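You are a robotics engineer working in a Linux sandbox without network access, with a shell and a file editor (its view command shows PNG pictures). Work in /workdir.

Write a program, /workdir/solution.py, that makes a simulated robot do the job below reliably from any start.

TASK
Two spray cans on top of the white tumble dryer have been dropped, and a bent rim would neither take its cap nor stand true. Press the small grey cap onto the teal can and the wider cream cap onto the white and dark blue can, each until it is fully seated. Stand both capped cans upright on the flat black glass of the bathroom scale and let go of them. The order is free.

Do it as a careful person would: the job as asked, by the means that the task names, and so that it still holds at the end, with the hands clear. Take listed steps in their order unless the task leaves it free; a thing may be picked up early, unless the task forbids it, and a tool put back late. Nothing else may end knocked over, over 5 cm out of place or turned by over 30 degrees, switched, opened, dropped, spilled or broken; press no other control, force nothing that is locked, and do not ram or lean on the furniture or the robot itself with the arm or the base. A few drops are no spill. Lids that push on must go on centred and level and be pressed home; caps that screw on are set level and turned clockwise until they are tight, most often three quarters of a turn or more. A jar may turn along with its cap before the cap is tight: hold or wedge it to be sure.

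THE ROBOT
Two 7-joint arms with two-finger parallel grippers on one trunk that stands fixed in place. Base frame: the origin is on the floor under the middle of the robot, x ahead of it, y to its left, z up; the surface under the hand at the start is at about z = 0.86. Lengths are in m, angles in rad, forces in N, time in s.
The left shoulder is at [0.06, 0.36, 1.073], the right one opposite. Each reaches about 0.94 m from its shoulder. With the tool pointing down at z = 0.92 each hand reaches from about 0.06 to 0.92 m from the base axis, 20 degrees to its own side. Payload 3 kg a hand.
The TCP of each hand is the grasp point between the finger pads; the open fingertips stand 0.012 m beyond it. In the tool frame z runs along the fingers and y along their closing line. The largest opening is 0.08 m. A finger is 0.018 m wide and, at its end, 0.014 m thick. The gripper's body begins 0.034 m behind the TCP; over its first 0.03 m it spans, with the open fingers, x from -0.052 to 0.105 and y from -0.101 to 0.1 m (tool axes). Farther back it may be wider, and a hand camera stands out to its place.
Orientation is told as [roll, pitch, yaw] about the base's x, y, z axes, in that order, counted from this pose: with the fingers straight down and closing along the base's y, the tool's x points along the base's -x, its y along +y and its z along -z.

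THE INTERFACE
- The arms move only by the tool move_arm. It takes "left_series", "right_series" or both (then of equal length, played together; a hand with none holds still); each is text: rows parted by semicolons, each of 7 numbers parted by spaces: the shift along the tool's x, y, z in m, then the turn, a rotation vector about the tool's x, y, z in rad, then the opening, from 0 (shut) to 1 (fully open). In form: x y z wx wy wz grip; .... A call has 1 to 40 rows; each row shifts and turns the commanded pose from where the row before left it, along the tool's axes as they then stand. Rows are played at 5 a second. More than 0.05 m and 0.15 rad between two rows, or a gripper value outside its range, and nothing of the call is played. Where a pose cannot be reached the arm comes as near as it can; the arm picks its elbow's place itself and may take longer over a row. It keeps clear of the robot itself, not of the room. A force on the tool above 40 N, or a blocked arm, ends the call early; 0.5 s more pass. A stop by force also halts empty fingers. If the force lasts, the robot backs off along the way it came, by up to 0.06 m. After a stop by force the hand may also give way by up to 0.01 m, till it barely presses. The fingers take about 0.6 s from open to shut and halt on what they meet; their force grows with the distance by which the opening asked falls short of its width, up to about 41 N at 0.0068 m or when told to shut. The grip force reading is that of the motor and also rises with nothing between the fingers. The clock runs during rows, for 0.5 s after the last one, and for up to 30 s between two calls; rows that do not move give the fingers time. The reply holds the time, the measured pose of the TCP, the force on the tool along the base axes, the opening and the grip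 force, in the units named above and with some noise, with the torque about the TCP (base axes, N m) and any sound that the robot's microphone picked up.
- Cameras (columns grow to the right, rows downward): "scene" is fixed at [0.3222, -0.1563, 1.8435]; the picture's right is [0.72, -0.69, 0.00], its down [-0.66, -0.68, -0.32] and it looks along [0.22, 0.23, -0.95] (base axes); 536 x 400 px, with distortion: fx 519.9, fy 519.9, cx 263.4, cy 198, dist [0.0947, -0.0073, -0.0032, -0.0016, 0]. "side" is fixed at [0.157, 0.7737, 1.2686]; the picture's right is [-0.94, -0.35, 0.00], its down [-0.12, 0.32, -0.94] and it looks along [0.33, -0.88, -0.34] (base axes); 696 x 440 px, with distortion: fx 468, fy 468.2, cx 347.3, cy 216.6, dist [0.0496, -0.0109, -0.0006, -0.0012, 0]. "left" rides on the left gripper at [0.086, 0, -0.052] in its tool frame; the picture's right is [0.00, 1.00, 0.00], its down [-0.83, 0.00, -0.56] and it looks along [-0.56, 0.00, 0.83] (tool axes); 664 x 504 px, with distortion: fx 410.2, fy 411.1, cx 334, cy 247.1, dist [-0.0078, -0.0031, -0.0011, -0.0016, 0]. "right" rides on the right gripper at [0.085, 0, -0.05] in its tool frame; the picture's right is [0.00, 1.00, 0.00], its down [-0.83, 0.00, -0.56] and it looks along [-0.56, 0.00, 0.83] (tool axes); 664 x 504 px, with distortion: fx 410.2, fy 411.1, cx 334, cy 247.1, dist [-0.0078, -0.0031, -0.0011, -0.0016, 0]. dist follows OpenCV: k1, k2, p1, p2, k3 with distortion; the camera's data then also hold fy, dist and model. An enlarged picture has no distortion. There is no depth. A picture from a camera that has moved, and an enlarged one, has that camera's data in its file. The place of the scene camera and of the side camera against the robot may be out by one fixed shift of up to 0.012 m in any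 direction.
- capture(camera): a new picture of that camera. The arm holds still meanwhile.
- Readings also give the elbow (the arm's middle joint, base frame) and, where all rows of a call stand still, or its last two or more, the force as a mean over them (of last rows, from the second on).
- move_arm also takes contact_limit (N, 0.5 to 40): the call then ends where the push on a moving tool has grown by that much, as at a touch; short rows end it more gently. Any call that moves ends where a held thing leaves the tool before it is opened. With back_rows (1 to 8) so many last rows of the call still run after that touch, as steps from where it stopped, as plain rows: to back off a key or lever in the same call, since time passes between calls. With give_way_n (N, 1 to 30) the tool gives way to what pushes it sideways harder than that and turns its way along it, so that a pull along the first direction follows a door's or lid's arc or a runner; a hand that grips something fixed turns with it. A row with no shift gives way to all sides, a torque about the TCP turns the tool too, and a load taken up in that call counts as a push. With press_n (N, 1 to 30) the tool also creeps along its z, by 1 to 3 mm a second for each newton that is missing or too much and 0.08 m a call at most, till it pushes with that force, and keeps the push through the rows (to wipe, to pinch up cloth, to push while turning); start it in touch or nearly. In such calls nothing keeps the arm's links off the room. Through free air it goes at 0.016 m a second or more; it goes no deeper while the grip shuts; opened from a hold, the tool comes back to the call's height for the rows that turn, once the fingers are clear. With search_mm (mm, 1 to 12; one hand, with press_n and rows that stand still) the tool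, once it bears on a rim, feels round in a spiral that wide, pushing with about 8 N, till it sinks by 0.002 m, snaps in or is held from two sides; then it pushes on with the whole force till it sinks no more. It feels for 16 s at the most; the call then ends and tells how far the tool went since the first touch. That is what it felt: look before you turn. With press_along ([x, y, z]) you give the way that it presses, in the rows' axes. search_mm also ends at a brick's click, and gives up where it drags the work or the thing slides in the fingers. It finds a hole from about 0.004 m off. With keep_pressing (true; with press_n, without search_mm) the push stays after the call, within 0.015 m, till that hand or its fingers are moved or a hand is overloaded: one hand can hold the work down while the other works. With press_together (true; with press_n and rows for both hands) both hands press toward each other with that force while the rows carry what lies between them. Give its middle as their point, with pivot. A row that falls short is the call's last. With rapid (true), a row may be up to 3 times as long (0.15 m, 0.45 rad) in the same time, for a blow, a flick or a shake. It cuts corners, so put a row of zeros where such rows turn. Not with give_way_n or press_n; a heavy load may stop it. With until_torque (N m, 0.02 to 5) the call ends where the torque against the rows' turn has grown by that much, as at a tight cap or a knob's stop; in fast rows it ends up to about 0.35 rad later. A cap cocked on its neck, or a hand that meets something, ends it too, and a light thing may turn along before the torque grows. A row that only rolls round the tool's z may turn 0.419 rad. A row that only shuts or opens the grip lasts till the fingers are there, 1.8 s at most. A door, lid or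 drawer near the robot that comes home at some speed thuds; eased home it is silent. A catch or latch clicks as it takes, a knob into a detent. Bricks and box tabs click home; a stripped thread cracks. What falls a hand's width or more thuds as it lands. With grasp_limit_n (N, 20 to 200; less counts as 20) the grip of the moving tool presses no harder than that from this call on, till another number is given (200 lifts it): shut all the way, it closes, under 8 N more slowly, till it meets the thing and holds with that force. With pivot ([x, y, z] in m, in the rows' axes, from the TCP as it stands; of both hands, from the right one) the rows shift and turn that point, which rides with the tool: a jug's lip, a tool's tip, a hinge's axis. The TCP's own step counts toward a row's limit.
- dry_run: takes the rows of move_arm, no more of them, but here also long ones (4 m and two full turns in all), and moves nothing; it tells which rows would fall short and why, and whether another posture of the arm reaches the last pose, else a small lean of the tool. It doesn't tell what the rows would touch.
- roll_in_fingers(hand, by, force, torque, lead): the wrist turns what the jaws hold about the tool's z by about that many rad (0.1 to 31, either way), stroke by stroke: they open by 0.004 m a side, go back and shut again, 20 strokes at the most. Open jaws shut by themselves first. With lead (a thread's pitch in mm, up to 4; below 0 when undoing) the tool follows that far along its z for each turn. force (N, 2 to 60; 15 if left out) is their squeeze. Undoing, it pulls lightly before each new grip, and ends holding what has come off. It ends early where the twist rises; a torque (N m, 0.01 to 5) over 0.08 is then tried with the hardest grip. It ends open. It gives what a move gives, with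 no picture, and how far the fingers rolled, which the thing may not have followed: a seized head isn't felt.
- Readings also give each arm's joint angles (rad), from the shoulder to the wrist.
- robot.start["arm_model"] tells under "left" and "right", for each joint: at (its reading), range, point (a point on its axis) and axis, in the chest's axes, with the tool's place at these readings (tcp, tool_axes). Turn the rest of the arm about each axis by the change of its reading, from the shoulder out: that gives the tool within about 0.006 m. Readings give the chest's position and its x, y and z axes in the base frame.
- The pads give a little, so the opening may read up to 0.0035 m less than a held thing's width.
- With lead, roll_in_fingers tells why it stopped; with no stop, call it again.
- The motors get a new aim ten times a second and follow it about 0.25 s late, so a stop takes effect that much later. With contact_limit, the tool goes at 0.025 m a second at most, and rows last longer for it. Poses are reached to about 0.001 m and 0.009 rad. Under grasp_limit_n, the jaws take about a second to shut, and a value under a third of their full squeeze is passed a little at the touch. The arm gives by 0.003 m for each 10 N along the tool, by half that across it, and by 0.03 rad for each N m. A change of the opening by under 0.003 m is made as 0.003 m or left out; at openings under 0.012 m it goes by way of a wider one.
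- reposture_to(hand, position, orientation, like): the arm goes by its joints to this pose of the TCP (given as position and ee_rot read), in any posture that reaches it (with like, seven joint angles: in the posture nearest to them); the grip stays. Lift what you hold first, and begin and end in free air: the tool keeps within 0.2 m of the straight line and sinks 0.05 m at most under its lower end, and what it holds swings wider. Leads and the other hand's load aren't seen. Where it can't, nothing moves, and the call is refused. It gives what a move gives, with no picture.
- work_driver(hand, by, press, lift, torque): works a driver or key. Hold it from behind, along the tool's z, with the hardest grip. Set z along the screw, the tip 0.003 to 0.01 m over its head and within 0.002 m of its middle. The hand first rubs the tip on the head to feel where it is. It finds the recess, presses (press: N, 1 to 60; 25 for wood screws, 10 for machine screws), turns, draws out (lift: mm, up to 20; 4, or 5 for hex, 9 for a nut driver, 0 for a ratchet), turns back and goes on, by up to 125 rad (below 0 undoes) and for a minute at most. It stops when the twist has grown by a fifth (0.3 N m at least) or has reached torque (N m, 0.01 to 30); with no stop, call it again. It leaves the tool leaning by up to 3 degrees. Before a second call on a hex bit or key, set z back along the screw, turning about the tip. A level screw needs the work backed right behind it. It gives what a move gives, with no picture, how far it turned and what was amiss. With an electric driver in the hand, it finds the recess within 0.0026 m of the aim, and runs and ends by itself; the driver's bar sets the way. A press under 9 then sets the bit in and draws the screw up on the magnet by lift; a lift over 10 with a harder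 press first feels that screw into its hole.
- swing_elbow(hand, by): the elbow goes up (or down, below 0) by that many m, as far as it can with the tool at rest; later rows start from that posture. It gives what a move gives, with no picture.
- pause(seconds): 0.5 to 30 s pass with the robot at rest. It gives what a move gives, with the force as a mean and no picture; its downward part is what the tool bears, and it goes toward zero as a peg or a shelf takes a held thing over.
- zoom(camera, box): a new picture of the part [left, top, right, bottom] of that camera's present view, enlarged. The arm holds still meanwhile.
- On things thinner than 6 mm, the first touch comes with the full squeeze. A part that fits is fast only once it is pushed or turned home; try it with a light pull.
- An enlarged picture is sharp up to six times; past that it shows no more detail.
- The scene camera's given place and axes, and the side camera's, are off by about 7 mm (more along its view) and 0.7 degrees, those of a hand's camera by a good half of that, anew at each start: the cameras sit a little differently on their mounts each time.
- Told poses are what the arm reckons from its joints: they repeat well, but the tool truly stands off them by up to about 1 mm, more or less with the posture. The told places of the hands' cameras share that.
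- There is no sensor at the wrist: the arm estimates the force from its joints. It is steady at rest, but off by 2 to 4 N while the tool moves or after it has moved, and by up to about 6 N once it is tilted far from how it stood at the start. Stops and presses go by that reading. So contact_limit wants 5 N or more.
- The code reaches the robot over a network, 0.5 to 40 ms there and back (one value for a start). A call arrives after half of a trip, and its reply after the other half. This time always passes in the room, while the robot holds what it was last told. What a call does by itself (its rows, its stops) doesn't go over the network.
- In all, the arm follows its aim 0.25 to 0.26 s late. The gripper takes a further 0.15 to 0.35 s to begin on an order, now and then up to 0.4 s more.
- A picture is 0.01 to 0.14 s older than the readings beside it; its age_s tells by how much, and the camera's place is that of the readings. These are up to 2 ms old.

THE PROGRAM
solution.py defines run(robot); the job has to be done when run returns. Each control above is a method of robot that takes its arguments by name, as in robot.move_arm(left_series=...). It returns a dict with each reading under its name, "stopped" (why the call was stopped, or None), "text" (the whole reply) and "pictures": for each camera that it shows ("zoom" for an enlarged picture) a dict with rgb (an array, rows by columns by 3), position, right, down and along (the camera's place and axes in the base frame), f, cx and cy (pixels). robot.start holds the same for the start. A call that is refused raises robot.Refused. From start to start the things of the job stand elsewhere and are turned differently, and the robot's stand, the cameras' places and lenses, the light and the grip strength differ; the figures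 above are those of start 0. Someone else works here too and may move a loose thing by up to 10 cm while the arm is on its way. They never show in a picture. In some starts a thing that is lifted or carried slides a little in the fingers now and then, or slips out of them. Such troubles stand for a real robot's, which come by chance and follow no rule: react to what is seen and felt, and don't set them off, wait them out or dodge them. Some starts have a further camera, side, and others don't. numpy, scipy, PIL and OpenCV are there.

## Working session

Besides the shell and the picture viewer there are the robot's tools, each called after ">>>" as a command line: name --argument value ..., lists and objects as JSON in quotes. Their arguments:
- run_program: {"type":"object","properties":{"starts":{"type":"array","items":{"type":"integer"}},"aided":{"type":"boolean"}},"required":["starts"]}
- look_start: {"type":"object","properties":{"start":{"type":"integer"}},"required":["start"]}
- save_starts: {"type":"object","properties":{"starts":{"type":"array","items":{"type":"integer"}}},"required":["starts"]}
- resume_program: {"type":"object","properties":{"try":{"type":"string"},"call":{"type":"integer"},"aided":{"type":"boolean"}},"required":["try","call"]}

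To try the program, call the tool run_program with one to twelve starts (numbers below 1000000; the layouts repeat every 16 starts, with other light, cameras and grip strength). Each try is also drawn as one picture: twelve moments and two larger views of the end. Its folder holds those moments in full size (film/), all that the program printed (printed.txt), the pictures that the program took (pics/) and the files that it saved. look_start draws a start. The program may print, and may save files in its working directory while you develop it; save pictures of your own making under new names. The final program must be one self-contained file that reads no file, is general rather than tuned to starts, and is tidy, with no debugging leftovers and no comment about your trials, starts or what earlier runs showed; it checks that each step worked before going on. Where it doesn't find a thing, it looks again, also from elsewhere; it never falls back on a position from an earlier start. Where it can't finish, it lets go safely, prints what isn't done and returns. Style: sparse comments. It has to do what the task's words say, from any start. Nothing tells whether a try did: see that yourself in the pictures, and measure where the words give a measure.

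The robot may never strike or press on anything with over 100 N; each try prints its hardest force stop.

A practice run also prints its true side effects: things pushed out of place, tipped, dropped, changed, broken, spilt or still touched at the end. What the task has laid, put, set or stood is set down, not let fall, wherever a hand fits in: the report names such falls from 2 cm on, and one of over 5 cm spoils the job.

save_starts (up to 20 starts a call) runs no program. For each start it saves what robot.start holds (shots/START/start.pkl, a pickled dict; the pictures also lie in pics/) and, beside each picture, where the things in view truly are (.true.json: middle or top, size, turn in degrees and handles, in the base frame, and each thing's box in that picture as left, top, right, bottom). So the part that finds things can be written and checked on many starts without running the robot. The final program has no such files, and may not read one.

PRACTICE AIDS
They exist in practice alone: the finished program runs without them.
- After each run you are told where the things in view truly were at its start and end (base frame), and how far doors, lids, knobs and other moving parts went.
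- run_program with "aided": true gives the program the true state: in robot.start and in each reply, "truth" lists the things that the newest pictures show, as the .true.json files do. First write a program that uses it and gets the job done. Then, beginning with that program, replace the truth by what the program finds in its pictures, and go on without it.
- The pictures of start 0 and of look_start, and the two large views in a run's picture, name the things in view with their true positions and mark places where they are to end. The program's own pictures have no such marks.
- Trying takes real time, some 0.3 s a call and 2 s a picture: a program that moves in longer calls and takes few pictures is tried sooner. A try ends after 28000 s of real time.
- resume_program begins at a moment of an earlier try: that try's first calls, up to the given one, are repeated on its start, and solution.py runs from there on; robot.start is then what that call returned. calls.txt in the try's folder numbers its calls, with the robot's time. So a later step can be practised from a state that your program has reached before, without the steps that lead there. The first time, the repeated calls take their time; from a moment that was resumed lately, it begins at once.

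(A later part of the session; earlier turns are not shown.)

```bash
cd /workdir; cat src/eyes.py src/body.py src/world.py
```

```text
from body import *
from sight import *

BALL = unit(np.delete(grid((1, 1), (1, 1), (1, 1)), 13, 0))
SURE = 1.4
DISPLAY = np.array([(0.084, -0.036, 0), (0.118, -0.036, 0), (0.118, 0.036, 0), (0.084, 0.036, 0)])


class Eyes:
    """Keeps the world up to date from the pictures of the two hand cameras."""

    def __init__(self, robot, body, arms, world):
        self.robot, self.body, self.arms, self.world = robot, body, arms, world
        self.mounts, self.doubted, self.alarms = {}, set(), 0
        # The evidence for the way from each cap's open end to its top.
        self.ends = {cap: 3 * UP for cap in CAN_OF}

    def capture(self, hand):
        return self.robot.capture(camera=hand)["pictures"][hand]

    def view(self, hand, picture):
        """The picture as seen from the camera's true place, with what the fingers and the other arm hide."""
        body, other = self.body, HANDS[hand == "right"]
        view, (position, axes) = View(picture), body.measured(hand)
        view.position, view.axes = position + axes @ self.mounts[hand][0], axes @ self.mounts[hand][1]
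        solids = finger_solids(position, axes, body.gap(hand))
        (position, axes), tool = body.measured(other), np.r_[hand_balls(), finger_balls(body.gap(other))]
        centres = np.r_[self.arms[other].balls(body.joints(other)[None])[0], position + tool[:, :3] @ axes.T]
        solids += [centre + radius * BALL for centre, radius in zip(centres, np.r_[self.arms[other].radius, tool[:, 3]])]
        view.open = view.range = view.behind(solids)
        return view

    def cover(self, views, name=None):
        """Lets all things but that one hide what is behind them."""
        places, body = dict(self.world.places), self.body
        if body.hold:
            places[body.hold.name] = held_place(body.hold, *body.measured(body.hand))
        solids = [solid for other, place in places.items() if other != name for solid in solids_of(self.world, other, place)]
        for view in views:
            view.range = view.behind(solids)

    def tinted(self, views):
        """Those of the views that show enough of the white top to judge colours."""
        world = self.world
        top = world.dryer.top + grid((0.27, 0.012), (0.28, 0.012), (0, 1)) @ world.dryer.axes.T
        self.cover(views)
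        for view in views:
            view.balance(top[world.off_scale(top) > 0.02])
            display = view.project(world.scale.top + DISPLAY @ world.scale.axes.T).clip(-5000, 5000)
            for image in view.likeness.values():
                cv2.fillConvexPoly(image, display.astype(np.int32), 0)
        return [view for view in views if view.likeness]

    def find_room(self, pictures):
        """Finds the scale and the dryer, and by them and the open fingers how the cameras truly sit."""
        world, tools = self.world, [self.body.measured(hand) for hand in HANDS]
        self.mounts = {hand: find_mount(picture, *tool) for hand, picture, tool in zip(HANDS, pictures, tools)}
        views = [self.view(hand, picture) for hand, picture in zip(HANDS, pictures)]
        scale, dark = find_scale(views)
        for view in views:
            view.range = view.behind([scale.top + rectangle(SCALE_HALF + 0.01)[0] @ scale.axes.T])
        dryer, white = find_slab(views, DRYER_HALF, DRYER_HEIGHT, False, [(0.24, 0.02), (0.3, 0.02), (0.3, 0.06)])
        if min(dark, white) < CLOSE_FIT:
            return False
        world.dryer, world.scale = dryer, scale
        self.cover(views)
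        twists = square_up(views, [position for position, _ in tools], world)
        for hand, picture, tool, view, twist in zip(HANDS, pictures, tools, views, twists):
            right, down, along = (twist @ view.axes).T
            place = tool[0] + twist @ (view.position - tool[0])
            self.mounts[hand] = find_mount(dict(picture, position=place, right=right, down=down, along=along), *tool)
        middle = np.r_[DISPLAY * (0.2, 0.6, 0) + (0.08, 0, 0), DISPLAY * (0.2, 0.2, 0) + (0.08, 0, 0)]
        sides = [Slab(world.scale.top, world.scale.yaw + k * np.pi / 2) for k in range(4)]
        world.scale = max(sides, key=lambda side: min(shade([view], side.top + middle @ side.axes.T) for view in views))
        return True

    def scale_moved(self, views):
        world, (edge, along) = self.world, rectangle(SCALE_HALF)
        self.cover(views)
        there = np.r_[world.scale.top[:2], world.scale.yaw] + grid((0.008, 0.004), (0.008, 0.004), (0, 1))
        old = agreement(views, *laid(there, world.scale.top[2], edge, along), 0.003).max()
        if old > 0.33:
            return False
        scale, fit = find_scale(views)
        if fit < max(old + 0.08, CLOSE_FIT):
            return False
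        turned = (scale.yaw - world.scale.yaw + np.pi / 4) % (np.pi / 2) - np.pi / 4
        moved = np.linalg.norm(scale.top - world.scale.top) + SCALE_HALF * abs(turned) > 0.015
        if moved:
            world.scale = Slab(scale.top, world.scale.yaw + turned)
        return moved

    def sought(self, views, name, stances=(1, 0), least=1):
        """Where the views show a thing (at its known place, if they can), or None."""
        world = self.world
        self.cover(views, name)
        if name in world.places:
            place, fit, plain = spot(views, world, name, world.places[name])
            if plain > 1 or fit > 0.2:
                return place
        guesses = [hunt(views, world, name, stance) for stance in stances]
        if name in self.doubted and CAN_OF.get(name) in world.places:
            guesses.append(world.places[CAN_OF[name]])
        place, _, plain = max((spot(views, world, name, guess) for guess in guesses),
                              key=lambda found: found[2] * (0.7 if found[0].lying else 1))
        return place if plain > least else None

    def enlarged(self, hand, view, middle):
        """An enlarged view of the surroundings of a point, or None where the given view does not show it."""
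        pixel, half = view.project(middle), np.array([0.06, 0.046]) * view.focal / view.distance(middle)
        if not view.sees(middle, pixel):
            return None
        box = np.clip(np.r_[pixel - half, pixel + half], 0, np.tile(view.size, 2) - 1)
        return self.view(hand, self.robot.zoom(camera=hand, box=box.astype(int).tolist())["pictures"]["zoom"])

    def studied(self, views, name, place):
        """A cap's place from enlarged views, which also tell its open end from its top; None if it is not there."""
        middle = place.at(height_of(name) / 2)
        self.cover(views, name)
        close = [view for view in (self.enlarged(*pair, middle) for pair in zip(HANDS, views)) if view]
        self.cover(close, name)
        found = [found for found in (study(view, self.world, name, middle) for view in close) if found[1] > ENLARGED_FIT]
        if not found:
            return None
        place = max(found, key=lambda found: found[1])[0]
        self.ends[name] = self.ends[name] + sum(vote for _, _, vote in found)
        return place if self.ends[name] @ place.axis >= 0 else place.reversed(name)

    def survey(self, names):
        """Looks for these things with both cameras; gives the names of those that need another look."""
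        world, pictures = self.world, [self.capture(hand) for hand in HANDS]
        if world.dryer is None and not self.find_room(pictures):
            return names
        views = [self.view(hand, picture) for hand, picture in zip(HANDS, pictures)]
        self.scale_moved(views)
        tinted, unclear = self.tinted(views), []
        for name in names:
            fallen = name in CAN_OF and name in self.doubted
            place = self.sought(tinted, name, least=0.3 if fallen else 1) if tinted else None
            if place and (fallen or (name in CAN_OF and not place.upright)):
                place = self.studied(views, name, place)
            if place:
                world.places[name] = place
            if not place or (name in CAN_OF and self.ends[name] @ place.axis < SURE):
                unclear.append(name)
        return unclear

    def check(self, hand, name=None):
        """Looks from close by: measures that thing's place, and raises Trouble if anything is not where it was."""
        world = self.world
        views = [self.view(camera, self.capture(camera)) for camera in sorted(HANDS, key=lambda camera: camera != hand)]
        if name:
            self.cover(views, name)
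            lowest = 0.13 * (name in CAP_OF and world.places[name].upright)
            place, fit = fit_near(views[:1], world, name, world.places[name],
                                  [(0.02, 0.002), (0.0018, 0.0006), (0.0004, 0.0002)], lowest)
            if fit < CLOSE_FIT:
                self.doubted.add(name)
                raise Trouble(f"the {name} is not where it was")
            world.places[name] = place
            self.doubted.discard(name)
        tinted = self.tinted(views)
        if self.alarms < 4 and tinted:
            moved = ["scale"] if self.scale_moved(views) else []
            for other, known in list(world.places.items()):
                place = self.sought(tinted, other, (1,), 1.3) if other != name and known.upright else None
                if place and 0.015 < np.linalg.norm((place.foot - known.foot)[:2]) < 0.15:
                    world.places[other] = place
                    moved.append(other)
            if moved:
                self.alarms += 1
                raise Trouble(f"the {moved[0]} has moved")
        return views[0]

    def held(self, view=None):
        """How the held thing now sits in the fingers, or None where that cannot be made out."""
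        body = self.body
        view = view or self.view(body.hand, self.capture(body.hand))
        self.cover([view], body.hold.name)
        hold, fit = fit_held(view, self.world, body.hold, *body.measured(body.hand), body.gap(body.hand))
        return hold if fit > 0.15 else None

    def cap_gap(self, view, can):
        """How far above its seat the cap on a standing can is seen; infinite where no cap shows."""
        place = self.world.places[can]
        self.cover([view], can)
        best, fit = search(lambda trials, slack: edge_fit([view], RIMS[CAP_OF[can]], place.at(SEAT[can]) + trials[:, ::-1], UP, slack),
                           (0.005, 0, 0), [(0.008, 0.0005)] + [(0.001, 0.0005)] * 2)
        return best[0] if fit > CLOSE_FIT else np.inf
from plan import *


class Trouble(Exception):
    """A step did not work out; the job goes on from what is then seen."""


class Body:
    """Moves the arms along paths and keeps track of the poses that they were told."""

    def __init__(self, robot):
        self.robot, self.reading = robot, robot.start
        self.pose = {hand: start_pose(robot.start, hand) for hand in HANDS}
        self.told = {hand: self.measured(hand) for hand in HANDS}
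        self.opening = {hand: self.gap(hand) for hand in HANDS}
        self.hand = self.hold = None
        self.heard = ""

    def measured(self, hand):
        angles = self.reading[hand + "_ee_rot"]
        return np.array(self.reading[hand + "_position"]), Rot.from_euler("xyz", angles).as_matrix() @ DOWN_TOOL

    def joints(self, hand):
        return np.array(self.reading[hand + "_joint angles"])

    def gap(self, hand):
        return self.reading[hand + "_finger_gap"]

    def note(self, reply):
        self.reading = reply
        self.heard += "".join(line for line in reply["text"].splitlines() if line.startswith("heard"))

    def adopt(self, hand, near):
        """Takes the measured pose for the told one."""
        position, axes = self.told[hand] = self.measured(hand)
        yaw = np.arctan2(-axes[0, 1], axes[1, 1])
        yaw += 2 * np.pi * np.round((near[3] - yaw) / (2 * np.pi))
        self.pose[hand] = np.r_[position, yaw, np.arctan2(axes[:, 2] @ heading(yaw), -axes[2, 2])]

    def play(self, hand, poses, **options):
        """Plays one row for each pose; gives why it was stopped, or None."""
        for first in range(0, len(poses), 40):
            part, rows = poses[first:first + 40], []
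            position, axes = self.told[hand]
            for pose in part:
                goal = tool_axes(pose)
                rows.append([*(pose[:3] - position) @ axes, *Rot.from_matrix(axes.T @ goal).as_rotvec(),
                             min(1, self.opening[hand] / 0.08)])
                position, axes = pose[:3], goal
            series = "; ".join(" ".join(f"{v:.6f}" for v in row) for row in rows)
            self.note(self.robot.move_arm(**{hand + "_series": series}, **options))
            self.pose[hand], self.told[hand] = part[-1].copy(), (position.copy(), axes)
            there = self.measured(hand)[0]
            if self.reading["stopped"] or np.linalg.norm(there - position) > 0.02:
                self.adopt(hand, part[np.argmin(np.linalg.norm(part[:, :3] - there, axis=1))])
                return self.reading["stopped"] or "fell short"
        return None

    def glide(self, hand, corners, pace, **options):
        """Goes through the corners at that many m a row, starting and ending softly."""
        fine = resample([self.pose[hand], *corners], 400)
        step = np.abs(np.diff(fine, axis=0))
        effort = np.r_[0, np.cumsum(np.maximum(np.linalg.norm(step[:, :3], axis=1) / pace,
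                                               (step[:, 3] + step[:, 4]) / 0.11) + 1e-9)]
        count = int(np.ceil(effort[-1])) + (2 if effort[-1] > 0.5 else 0)
        weights = np.minimum(np.minimum(np.arange(1, count + 1), np.arange(count, 0, -1)), 3)
        weights = np.r_[weights, 3][:count] / 3
        marks = np.cumsum(weights) / weights.sum() * effort[-1]
        return self.play(hand, np.stack([np.interp(marks, effort, fine[:, k]) for k in range(5)], 1), **options)

    def move(self, hand, corners, pace=0.03, trust=0.3):
        """A move through free air. What the arm then stands off corrects the told pose by the given share."""
        stopped = self.glide(hand, corners, pace)
        if stopped:
            raise Trouble(stopped)
        (position, axes), (there, turned) = self.told[hand], self.measured(hand)
        share = 1 if np.linalg.norm(there - position) > 0.002 else trust
        twist = Rot.from_matrix(turned @ axes.T).as_rotvec()
        self.told[hand] = position + share * (there - position), turn(share * twist) @ axes

    def feel(self, hand, goal, pace=0.002, limit=6):
        """Goes straight toward the goal; tells whether it touched something on the way."""
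        stopped = self.glide(hand, [goal], pace, contact_limit=limit)
        if stopped and "force" not in stopped:
            raise Trouble(stopped)
        return bool(stopped)

    def press(self, hand, force):
        pose = self.pose[hand]
        down = -tool_axes(pose)[2]
        stopped = self.play(hand, np.tile(pose, (5, 1)), press_n=force, press_along=down.tolist())
        self.adopt(hand, pose)
        if stopped and "left the tool" in stopped:
            raise Trouble(stopped)

    def wait(self, seconds):
        self.note(self.robot.pause(seconds=seconds))

    def fingers(self, hand, opening):
        self.opening[hand] = opening
        self.note(self.robot.move_arm(**{hand + "_series": f"0 0 0 0 0 0 {opening / 0.08:.4f}"}, grasp_limit_n=45))
import copy
from kin import *

# Outlines as (height, radius) from the foot up.
SHAPES = {
    "teal can": [(0, 0.027), (0.150, 0.027), (0.166, 0.0225), (0.172, 0.019), (0.172, 0.0165),
                 (0.180, 0.0165), (0.180, 0.007), (0.199, 0.007)],
    "blue can": [(0, 0.0285), (0.162, 0.0285), (0.183, 0.016), (0.183, 0.008), (0.195, 0.008)],
    "cream cap": [(0, 0.0285), (0.052, 0.0285)],
    "grey cap": [(0, 0.019), (0.041, 0.019)],
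}
CAP_OF = {"teal can": "grey cap", "blue can": "cream cap"}
CAN_OF = {cap: can for can, cap in CAP_OF.items()}
SEAT = {"teal can": 0.1724, "blue can": 0.164}
SHOULDER = {"teal can": 0.150, "blue can": 0.162}
DRYER_HALF, DRYER_HEIGHT = np.array([0.288, 0.299]), 0.85
SCALE_HALF, SCALE_HEIGHT = 0.15, 0.024
# Boxes to keep off, from the middle of the dryer's top: counter, press, wall, shelf and its bracket.
FURNITURE = np.array([
    [(-0.32, -2, -1), (0.32, -0.32, 0.04)], [(-0.32, -2, 0), (-0.09, -0.72, 0.25)],
    [(-0.14, -1.1, 0), (0.32, -0.40, 0.13)], [(0.09, -1.1, 0), (0.32, -0.41, 0.32)],
    [(0.03, -1.1, 0.3), (0.32, -0.41, 0.52)], [(0.32, -2, -1), (1, 2, 2)],
    [(0.12, -2, 0.545), (0.32, 0.19, 1.5)], [(0.16, -0.025, 0.49), (0.32, 0.005, 0.55)],
    [(0.24, -0.025, 0.43), (0.32, 0.005, 0.5)]])
FLOOR_SLACK = 0.02


def radius_of(name):
    return SHAPES[name][0][1]


def height_of(name):
    return SHAPES[name][-1][0]


def box_distance(points, low, high):
    out = np.abs(points - (np.add(low, high) / 2).astype(points.dtype)) - (np.subtract(high, low) / 2)
    x, y, z = out[..., 0], out[..., 1], out[..., 2]
    inside = np.minimum(np.maximum(np.maximum(x, y), z), 0)
    return np.sqrt(np.maximum(x, 0) ** 2 + np.maximum(y, 0) ** 2 + np.maximum(z, 0) ** 2) + inside


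def cylinder_distance(points, foot, axis, radius, length):
    offset = points - foot
    along = offset @ axis
    out = np.sqrt(np.maximum(np.einsum("...i,...i", offset, offset) - along ** 2, 0)) - radius
    along = np.abs(along - length / 2) - length / 2
    return np.hypot(np.maximum(out, 0), np.maximum(along, 0)) + np.minimum(np.maximum(out, along), 0)


class Place:
    """Where a round thing is: the middle of its foot (a cap's open end) and its axis."""

    def __init__(self, foot, axis=UP):
        self.foot, self.axis = np.array(foot, float), np.array(axis, float)

    def at(self, height):
        return self.foot + height * self.axis

    def reversed(self, name):
        return Place(self.at(height_of(name)), -self.axis)

    @property
    def upright(self):
        return self.axis[2] > 0.9

    @property
    def lying(self):
        return abs(self.axis[2]) < 0.5


class Slab:
    """A level rectangle: the middle of its top and its turn."""

    def __init__(self, top, yaw):
        self.top, self.yaw = np.array(top, float), yaw
        self.axes = turn(yaw * UP)

    def local(self, points):
        return (points - self.top) @ self.axes

    def point(self, x, y):
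        return self.top + self.axes @ (x, y, 0)


class World:
    """What is known of the room. A seated cap is part of its can."""

    def __init__(self):
        self.dryer = self.scale = None
        self.places = {}
        self.capped = set()

    def after(self, name, place):
        """The world as it would be with the thing at that place (None: lifted out)."""
        other = copy.copy(self)
        other.places = {n: p for n, p in self.places.items() if n != name}
        other.capped = set(self.capped)
        if place is not None:
            other.places[name] = place
        return other

    def after_capping(self, can):
        other = self.after(CAP_OF[can], None)
        other.capped.add(can)
        return other

    def height(self, name):
        return SEAT[name] + height_of(CAP_OF[name]) if name in self.capped else height_of(name)

    def solids(self, name):
        if name in CAN_OF:
            return [(radius_of(name), height_of(name))]
        neck = radius_of(CAP_OF[name]) if name in self.capped else 0.017
        return [(radius_of(name), SEAT[name]), (neck, self.height(name))]

    def off_scale(self, points):
        """Level distance from the scale's edge, below 0 over the scale."""
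        flat = self.scale.local(points) * (1, 1, 0)
        return box_distance(flat, (-SCALE_HALF, -SCALE_HALF, -1), (SCALE_HALF, SCALE_HALF, 1))

    def floor(self, point):
        return np.where(self.off_scale(point) < 0, self.scale.top[2], self.dryer.top[2])

    def base(self, name, points):
        """The height at which a thing would rest at these points; a cap may rest loose on its can."""
        can = self.places.get(CAN_OF.get(name))
        if can is None or not can.upright:
            return self.floor(points)
        perched = np.linalg.norm((points - can.foot)[..., :2], axis=-1) < 0.012
        return np.where(perched, can.foot[2] + SEAT[CAN_OF[name]] + 0.002, self.floor(points))

    def under(self, name, place):
        """The can that a cap at that place is on, as a tuple of one name or none."""
        return (CAN_OF[name],) if name in CAN_OF and place.foot[2] > self.dryer.top[2] + 0.1 else ()

    def bears(self, name, foot):
        """Whether a thing can stand there, clear of the scale's and the dryer's edges."""
        margin = radius_of(name) + 0.01
        return abs(self.off_scale(foot)) > margin and (np.abs(self.dryer.local(foot)[:2]) < DRYER_HALF - margin).all()

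    def on_glass(self, name):
        place = self.places[name]
        x, y, _ = self.scale.local(place.foot)
        return place.upright and -0.1 < x < 0.063 and abs(y) < 0.11

    def finished(self, can):
        return can in self.capped and can in self.places and self.on_glass(can)

    def room_gap(self, points, radii):
        """Room between balls and the furniture; the known tops below may be passed more closely."""
        local = self.dryer.local(points)
        gap = box_distance(local, (*-DRYER_HALF, -1), (*DRYER_HALF, 0))
        scale = box_distance(self.scale.local(points), (-SCALE_HALF, -SCALE_HALF, -1), (SCALE_HALF, SCALE_HALF, 0))
        gap = np.minimum(gap, scale) - radii
        gap += np.clip(2 * gap, 0, FLOOR_SLACK)
        for low, high in FURNITURE:
            gap = np.minimum(gap, box_distance(local, low, high) - radii)
        return gap

    def things_distance(self, points, skip=()):
        distance = np.ones(points.shape[:-1])
        for name, place in self.places.items():
            if name not in skip:
                for radius, length in self.solids(name):
                    distance = np.minimum(distance, cylinder_distance(points, place.foot, place.axis, radius, length))
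        return distance
```

```bash
cd /workdir; cat src/plan.py
```

```text
from collections import namedtuple
from world import *

# A grip's angle is the hand's lean when the held thing stands upright.
STANDING_GRIPS = np.radians([0, 15, -15, -25, -35, -45, -55])
FALLEN_GRIPS = np.radians([25, 35, 45, 55, 70, -65, -75, 90, -90, 115, -110, 130, 145, -150, -165])
GRIPS = np.r_[STANDING_GRIPS, FALLEN_GRIPS]
PALM = 0.0295
NARROW, ROOMY = 0.006, 0.035
CARRY_GAP = 0.019
NO_WAY = 100.0

Hold = namedtuple("Hold", "name foot axis")
Step = namedtuple("Step", "cost name hand grip pick put goal")


def grip_height(world, name, grip):
    """How far from its foot a thing is taken, so that the palm stays off it; nan where it cannot be."""
    sin, cos = np.abs(np.sin(grip)), np.maximum(np.abs(np.cos(grip)), 1e-3)
    if name in CAP_OF and name not in world.capped:
        height = np.max([h - (PALM - r * sin) / cos for h, r in SHAPES[name][1:]], 0)
        height = np.maximum(height, SHOULDER[name] - 0.02)
        return np.where((height < SHOULDER[name] + 0.003) & (np.abs(grip) < 1.6), height, np.nan)
    cap = CAP_OF.get(name, name)
    depth = np.clip((PALM - radius_of(cap) * sin) / cos, 0.009, 0.4 * height_of(cap) if cap == name else 0.025)
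    return np.where(np.cos(grip) > -0.01, world.height(name) - depth, depth if cap == name else np.nan)


def hold_of(world, name, grip):
    axis = np.array([-np.sin(grip), 0, -np.cos(grip)])
    return Hold(name, -grip_height(world, name, grip) * axis, axis)


def held_place(hold, position, axes):
    return Place(position + axes @ hold.foot, axes @ hold.axis)


def load_balls(world, hold):
    across = np.cross(hold.axis, (0, 1, 0))
    ring = [np.cos(a) * across + np.sin(a) * np.array([0, 1, 0]) for a in np.arange(10) * np.pi / 5] + [np.zeros(3)]
    levels = np.linspace(0.004, world.height(hold.name) - 0.004, 2 if hold.name in CAN_OF else 5)
    return np.array([(*(hold.foot + h * hold.axis + (radius_of(hold.name) - 0.003) * d), 0.004)
                     for h in levels for d in ring])


def path_length(path):
    step = np.diff(path, axis=-2)
    return np.linalg.norm(step[..., :3], axis=-1) + 0.12 * np.linalg.norm(step[..., 3:], axis=-1)


def resample(corners, count):
    corners = np.array(corners)
    run = np.r_[0, np.cumsum(path_length(corners) + 1e-9)]
    marks = np.linspace(0, run[-1], count)
    return np.stack([np.interp(marks, run, corners[:, k]) for k in range(5)], 1)


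class Planner:
    """Finds grips, places and paths that both arms can do without touching anything."""

    def __init__(self, start):
        self.arms = {hand: Arm(start, hand) for hand in HANDS}
        self.park = {"right": np.array([0.33, -0.40, 1.30, 0.85, 0.35]),
                     "left": np.array([0.33, 0.56, 1.30, -0.85, 0.35])}
        self.hub = {"right": np.array([0.44, -0.14, 1.20, 0.5, 0.0]),
                    "left": np.array([0.44, 0.22, 1.20, -0.35, 0.0])}
        self.posture, self.parked = {}, {}
        for hand, arm in self.arms.items():
            self.posture[hand] = self.follow(hand, arm.at, start_pose(start, hand), self.hub[hand][None])[0][0]
            q = self.follow(hand, self.posture[hand], self.hub[hand], self.park[hand][None])[0]
            balls, radii = self.body(hand, q, self.park[hand][None], hand_balls()[::3] + (0, 0, 0, 0.015))
            self.parked[hand] = balls[0], radii
        self.known, self.failed = {}, []
        self.random = np.random.default_rng(0)

    def follow(self, hand, q, start, goals):
        q = np.tile(q, (len(goals), 1))
        for share in np.linspace(0, 1, 10)[1:]:
            q, miss = self.arms[hand].solve(q, start + share * (goals - start), 8 if share == 1 else 1)
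        return q, miss

    def body(self, hand, q, poses, tool):
        arm = self.arms[hand]
        carried = poses[:, None, :3] + tool[:, :3] @ tool_axes(poses).transpose(0, 2, 1)
        return np.concatenate([arm.balls(q), carried], 1), np.r_[arm.radius, tool[:, 3]]

    def fixed_gap(self, world, hand, balls, radii):
        """Room between the body and the furniture or the parked arm; the arm's links count as thicker."""
        links = len(self.arms[hand].radius)
        gap = world.room_gap(balls, radii).min(1)
        centres, sizes = self.parked[HANDS[hand == "right"]]
        some = np.r_[:links, links:len(radii):4]
        flat = balls[:, some]
        apart = (flat ** 2).sum(-1)[..., None] + (centres ** 2).sum(-1) - 2 * flat @ centres.T
        return np.minimum(gap, (np.sqrt(np.maximum(apart, 0)) - sizes - radii[some, None]).min((1, 2)) - 0.02)

    def strain(self, hand, q):
        arm = self.arms[hand]
        spare = np.minimum(q - arm.low, arm.high - q).min(1)
        return 4 * np.maximum(0, 0.3 - spare) + 1.5 * np.maximum(0, 0.95 - q[:, 3]) + 0.3 * np.abs(q[:, 4])

    def ways(self, world, name, place, grips):
        """Every pose of either hand that holds the thing at that place and that the room allows."""
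        key = (name, name in world.capped, len(grips), *np.round(place.foot / 0.004), *np.round(place.axis, 1),
               *np.round(world.scale.top / 0.01))
            self.known[key] = {hand: self.hand_ways(world, hand, name, place, grips) for hand in HANDS}

    def hand_ways(self, world, hand, name, place, grips):
        arm = self.arms[hand]
        bearing = np.arctan2(*(place.foot - arm.shoulder)[1::-1])
        if place.lying:
            yaws = np.arctan2(place.axis[1], place.axis[0]) + np.pi * np.arange(-2, 3)
        else:
            yaws = bearing - arm.side * np.arange(-1.8, 4.0, 0.26)
        yaw, index = [a.ravel() for a in np.meshgrid(yaws, np.arange(len(grips)))]
        pitch = np.arctan2(heading(yaw) @ place.axis, place.axis[2])
        lean = (grips[index] - pitch + np.pi) % (2 * np.pi) - np.pi
        poses = np.c_[place.foot + grip_height(world, name, grips[index])[:, None] * place.axis, yaw, lean]
        wrist = poses[:, :3] - 0.207 * tool_axes(poses)[..., 2]
        keep = (np.abs(lean) < 1.6) & (np.linalg.norm(wrist - arm.shoulder, axis=1) < 0.79)
        keep &= np.abs(-arm.side * (yaw - bearing) - 1.0) < 3.2
        poses, index = poses[keep], index[keep]
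        q, miss = self.follow(hand, self.posture[hand], self.hub[hand], poses)
        keep = (miss < 0.001) & (np.minimum(q - arm.low, arm.high - q).min(1) > 0.08) & (q[:, 3] > 0.62)
        poses, index, q = poses[keep], index[keep], q[keep]
        balls, radii = self.body(hand, q, poses, np.r_[hand_balls(), finger_balls(opening_for(name))])
        raised = poses + (0, 0, 0.06, 0, 0)
        q_up, miss = arm.solve(q, raised, 5)
        gap = np.minimum(self.fixed_gap(world, hand, balls, radii),
                         self.fixed_gap(world, hand, *self.body(hand, q_up, raised, hand_balls())))
        cost = self.strain(hand, q) + 2 * np.maximum(0, 0.85 - q_up[:, 3]) + 0.8 * np.abs(poses[:, 4]) ** 1.5
        cost += 0.06 * np.abs(poses[:, 3] - bearing) + 0.3 * np.abs(q[:, 2] - self.posture[hand][2])
        keep = (gap > NARROW) & (miss < 0.001)
        return index[keep], poses[keep], balls[keep], radii, gap[keep], cost[keep]

    def rated(self, world, name, place, grips):
        """For each hand and grip: the poses at that place, with their costs, cheapest first."""
        result = {}
        for hand, (index, poses, balls, radii, gap, cost) in self.ways(world, name, place, grips).items():
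            if len(index):
                gap = np.minimum(gap, (world.things_distance(balls, (name, *world.under(name, place))) - radii).min(1))
                cost = cost + 5 * np.maximum(0, 1 - gap / ROOMY) ** 2
                cost += [self.shunned(name, hand, pose) for pose in poses]
                for k in np.argsort(cost):
                    if gap[k] > NARROW:
                        result.setdefault((hand, index[k]), []).append((cost[k], poses[k]))
        return result

    def shunned(self, name, hand, pose):
        """The cost of a pose that is like one of a step that failed."""
        return sum(0.6 for step in self.failed for other in (step.pick, step.put)
                   if (step.name, step.hand) == (name, hand) and (np.abs(pose - other) < (0.03, 0.03, 0.03, 0.4, 0.2)).all())

    def transfers(self, world, name, goals):
        """Ways to take a thing to one of the goals (a place and its own cost), cheapest first."""
        here = world.places[name]
        fallen = not (here.upright and all(goal.upright for goal, _ in goals))
        grips = GRIPS if fallen or (name in CAP_OF and name not in world.capped) else STANDING_GRIPS
        picks = self.rated(world, name, here, grips)
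        steps = []
        for goal, extra in goals if picks else ():
            for (hand, k), puts in self.rated(world, name, goal, grips).items():
                for first, pick in picks.get((hand, k), [])[:3]:
                    for second, put in puts[:3]:
                        cost = first + second + extra + 0.15 * abs(put[3] - pick[3])
                        steps.append(Step(cost, name, hand, grips[k], pick, put, goal))
        return sorted(steps, key=lambda step: step.cost)

    def free(self, world, name, place):
        middle = place.at(np.linspace(0, world.height(name), 5)[:, None])
        return world.things_distance(middle, (name,)).min() - radius_of(name)

    def goals(self, world, name, here):
        """Where the job wants a thing: a cap on its can, a capped can on the glass."""
        if name in CAN_OF:
            can = world.places.get(CAN_OF[name])
            return [(Place(can.at(SEAT[CAN_OF[name]])), 0)] if can and can.upright else []
        places = [Place(world.scale.point(x, y)) for x in (-0.075, -0.02, 0.035) for y in (-0.08, 0, 0.08)]
        return [(place, 1.5 * np.linalg.norm(place.foot - here.foot)) for place in places
                if name in world.capped and self.free(world, name, place) > 0.04]

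    def spots(self, world, name, here):
        """Free places on the dryer for a thing, stood up or turned if it has fallen."""
        goals = []
        for x in (-0.19, -0.1, -0.01, 0.08):
            for y in (-0.21, -0.12, -0.03, 0.08, 0.2):
                foot = world.dryer.point(x, y)
                places = [Place(foot) if here.axis[2] > -0.5 else Place(foot + height_of(name) * UP, -UP)]
                if not here.upright and name in CAN_OF:
                    dip = 0.35 * (here.axis[2] < -0.5)
                    for axis in heading(0.6 + np.arange(6) * np.pi / 3) * np.cos(dip) - np.sin(dip) * UP:
                        top = foot + radius_of(name) * np.cos(dip) * UP + axis * (1, 1, 0) * height_of(name) / 2
                        places.append(Place(top - height_of(name) * axis, axis))
                if world.off_scale(foot) > 0.06:
                    goals += [(p, np.linalg.norm(foot - here.foot) + 20 * max(0, 0.1 - self.free(world, name, p))
                               + 1.5 * p.lying) for p in places if self.free(world, name, p) > 0.04]
        return goals

    def deliveries(self, world, name):
        return self.transfers(world, name, self.goals(world, name, world.places[name])) if name in world.places else []

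    def progress(self, world, can, deep):
        """The next steps for one can, each with the cost of finishing that can and, if deep, the other."""
        if can not in world.places or world.finished(can):
            return []
        steps = []
        if can not in world.capped:
            steps = self.deliveries(world, CAP_OF[can])
            if not steps:
                return []
            world = world.after_capping(can)
            if world.finished(can):
                return steps
        moves = self.deliveries(world, can)
        other = [name for name in CAP_OF if name != can and not world.finished(name)]
        if deep and other:
            later = {}
            for move in moves:
                if id(move.goal) not in later:
                    after = self.progress(world.after(can, move.goal), other[0], False)
                    later[id(move.goal)] = min(after[0].cost, 20) if after else 20
            moves = sorted((m._replace(cost=m.cost + later[id(m.goal)]) for m in moves), key=lambda m: m.cost)
        if not steps:
            return moves
        return [step._replace(cost=step.cost + (moves[0].cost if moves else 30)) for step in steps]

    def choices(self, world):
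        """Steps that get the job on, best first; then steps that make room for it."""
        yield from sorted((s for can in CAP_OF for s in self.progress(world, can, True)), key=lambda s: s.cost)[:60]
        steps = []
        for name in world.places:
            if world.finished(name):
                continue
            options, gain = self.transfers(world, name, self.spots(world, name, world.places[name])), {}
            for step in options:
                if id(step.goal) not in gain and len(gain) < 8:
                    after = world.after(name, step.goal)
                    gain[id(step.goal)] = min([NO_WAY] + [
                        s.cost for can in CAP_OF for s in self.progress(after, can, False)[:1]])
            steps += [s._replace(cost=s.cost + gain[id(s.goal)] + 3 * (name in CAP_OF)) for s in options
                      if gain.get(id(s.goal), NO_WAY) < NO_WAY]
        yield from sorted(steps, key=lambda s: s.cost)[:60]

    def route(self, world, hand, q, candidates, hold=None, opening=0.08, skip=(), count=40):
        """The best of the candidate paths with the joints at its end, or None."""
        paths = np.array([resample(corners, count) for corners in candidates])
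        tool = np.r_[hand_balls(), finger_balls(opening)]
        if hold:
            tool, skip = np.r_[tool, load_balls(world, hold)], (hold.name, *skip)
        q, joints, worst = np.tile(q, (len(paths), 1)), [], np.zeros(len(paths))
        for k in range(count):
            q, miss = self.arms[hand].solve(q, paths[:, k], 3)
            joints.append(q)
            worst = np.maximum(worst, miss * (k > 0))
        joints = np.stack(joints, 1)
        balls, radii = self.body(hand, joints.reshape(-1, 7), paths.reshape(-1, 5), tool)
        gap = np.minimum(self.fixed_gap(world, hand, balls, radii), (world.things_distance(balls, skip) - radii).min(1))
        gap = gap.reshape(len(paths), count)
        cost = path_length(paths).sum(1) + 3 * (np.maximum(0, 1 - gap / ROOMY) ** 2).mean(1)
        cost += np.maximum(0, 1 - gap.min(1) / ROOMY) ** 2 + 0.3 * self.strain(hand, q)
        cost[(worst > 0.003) | (gap.min(1) < np.minimum(NARROW - 0.002, gap[:, 0] - 0.001))] = NO_WAY
        best = np.argmin(cost)
        return None if cost[best] >= NO_WAY else (np.array(candidates[best]), q[best])

    def over(self, world, hand, start, goal, varied=False):
        """Candidate paths that go up, across and down, the first and last bit plumb."""
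        floor, hub = world.dryer.top[2], self.hub[hand]

        def lifted(pose, height):
            return shifted(pose, max(0, floor + height - pose[2]) * UP)

        first, last = lifted(start, 0.11), lifted(goal, 0.11)
        paths = []
        for level in (0.235, 0.265, 0.31):
            up, down = lifted(start, level), lifted(goal, level)
            middle = (up + down) / 2
            paths.append([start, up, down, goal])
            paths.append([start, up, last, goal])
            paths.append([start, first, down, goal])
            paths.append([start, up, np.r_[(middle[:2] + hub[:2]) / 2, floor + level + 0.02, middle[3:]], down, goal])
            paths.append([start, up, np.r_[hub[:2], floor + level + 0.02, middle[3], 0], down, goal])
            paths.append([start, up, np.r_[hub[:2], floor + level + 0.02, goal[3], 0], down, goal])
        if varied:
            paths = []
            for _ in range(60):
                noise = self.random.normal(size=(3, 5)) * (0.04, 0.04, 0, 0.15, 0.15)
                up, down = [lifted(pose, self.random.uniform(0.11, 0.29)) for pose in (start, goal)]
                middle = (up + down) / 2
                middle[:2] += self.random.uniform(0, 1) * (hub[:2] - middle[:2])
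                middle = lifted(middle, self.random.uniform(0.2, 0.33))
                paths.append([start, first, up + noise[0], middle + noise[1], down + noise[2], last, goal])
        return paths

    def travel(self, world, hand, q, start, goal, **body):
        return (self.route(world, hand, q, self.over(world, hand, start, goal), **body)
                or self.route(world, hand, q, self.over(world, hand, start, goal, True), **body))

    def along(self, world, hold, start, goal):
        """Candidate paths that keep an upright can just above whatever is under it."""
        line = goal[:2] - start[:2]
        aside = unit(np.array([-line[1], line[0]]))
        paths = []
        for share, off in [(0.5, 0)] + [(s, o) for s in (0.1, 0.5, 0.9) for o in (-0.16, -0.1, -0.05, 0.05, 0.1, 0.16)]:
            via = start + share * (goal - start) + np.r_[off * aside, 0, 0, 0]
            path = resample([start, via, goal], 40)
            foot = path[:, :3] + tool_axes(path) @ hold.foot
            if (np.abs(world.dryer.local(foot)[5:, :2]) < DRYER_HALF - 0.02).all():
                floor = world.dryer.top[2] + SCALE_HEIGHT * np.clip((0.07 - world.off_scale(foot)) / 0.025, 0, 1)
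                path[:, 2] += floor + CARRY_GAP - foot[:, 2]
                paths.append(np.r_[[start], path])
        return paths

    def carry(self, world, hand, q, hold, start, goal):
        """A path that ends with the held thing just above its goal."""
        body = dict(hold=hold, opening=2 * radius_of(hold.name))
        if hold.name in CAP_OF and abs(goal[4] - start[4]) < 0.3:
            paths = self.along(world, hold, start, goal)
            return self.route(world, hand, q, paths, **body) if paths else None
        return self.travel(world, hand, q, start, goal, **body)

    def next_step(self, world, joints, poses):
        """The best step whose whole path is clear, from the arms' present joints and poses."""
        tried = set()
        for step in self.choices(world):
            key = (step.name, step.hand, step.grip, id(step.goal), round(step.pick[3] / 0.5), round(step.put[3] / 0.5))
            if key in tried:
                continue
            tried.add(key)
            name, hand, perch = step.name, step.hand, world.under(step.name, world.places[step.name])
            there = self.travel(world, hand, joints[hand], poses[hand], step.pick,
                                opening=opening_for(name), skip=(name, *perch))
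            if there and (perch or self.carry(world, hand, there[1], hold_of(world, name, step.grip),
                                              step.pick, hover_for(world, step))):
                return step
        return None

    def onward(self, world, step, hold, q, pose, aside):
        """A new end for a step whose thing is in the hand: its goal as things now stand, or else a free place."""
        name, here = step.name, held_place(hold, pose[:3], tool_axes(pose))
        grip = step.hand, np.argmin(np.abs(GRIPS - step.grip))
        for goals in ([] if aside else self.goals(world, name, here), self.spots(world, name, here)):
            options = [step._replace(cost=cost + extra, put=put, goal=goal) for goal, extra in goals
                       for cost, put in self.rated(world, name, goal, GRIPS).get(grip, [])[:5]]
            for option in sorted(options, key=lambda option: option.cost)[:25]:
                if self.carry(world, step.hand, q, hold, pose, hover_for(world, option)):
                    return option
        return None


def opening_for(name):
    return min(0.08, 2 * radius_of(name) + 0.024)


def hover_for(world, step):
    if world.under(step.name, step.goal):
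        can = CAN_OF[step.name]
        return shifted(step.put, (height_of(can) - SEAT[can] + 0.022) * UP)
    return shifted(step.put, CARRY_GAP * UP)


def start_pose(reading, hand):
    return np.r_[reading[hand + "_position"], reading[hand + "_ee_rot"][2], -reading[hand + "_ee_rot"][1]]
```

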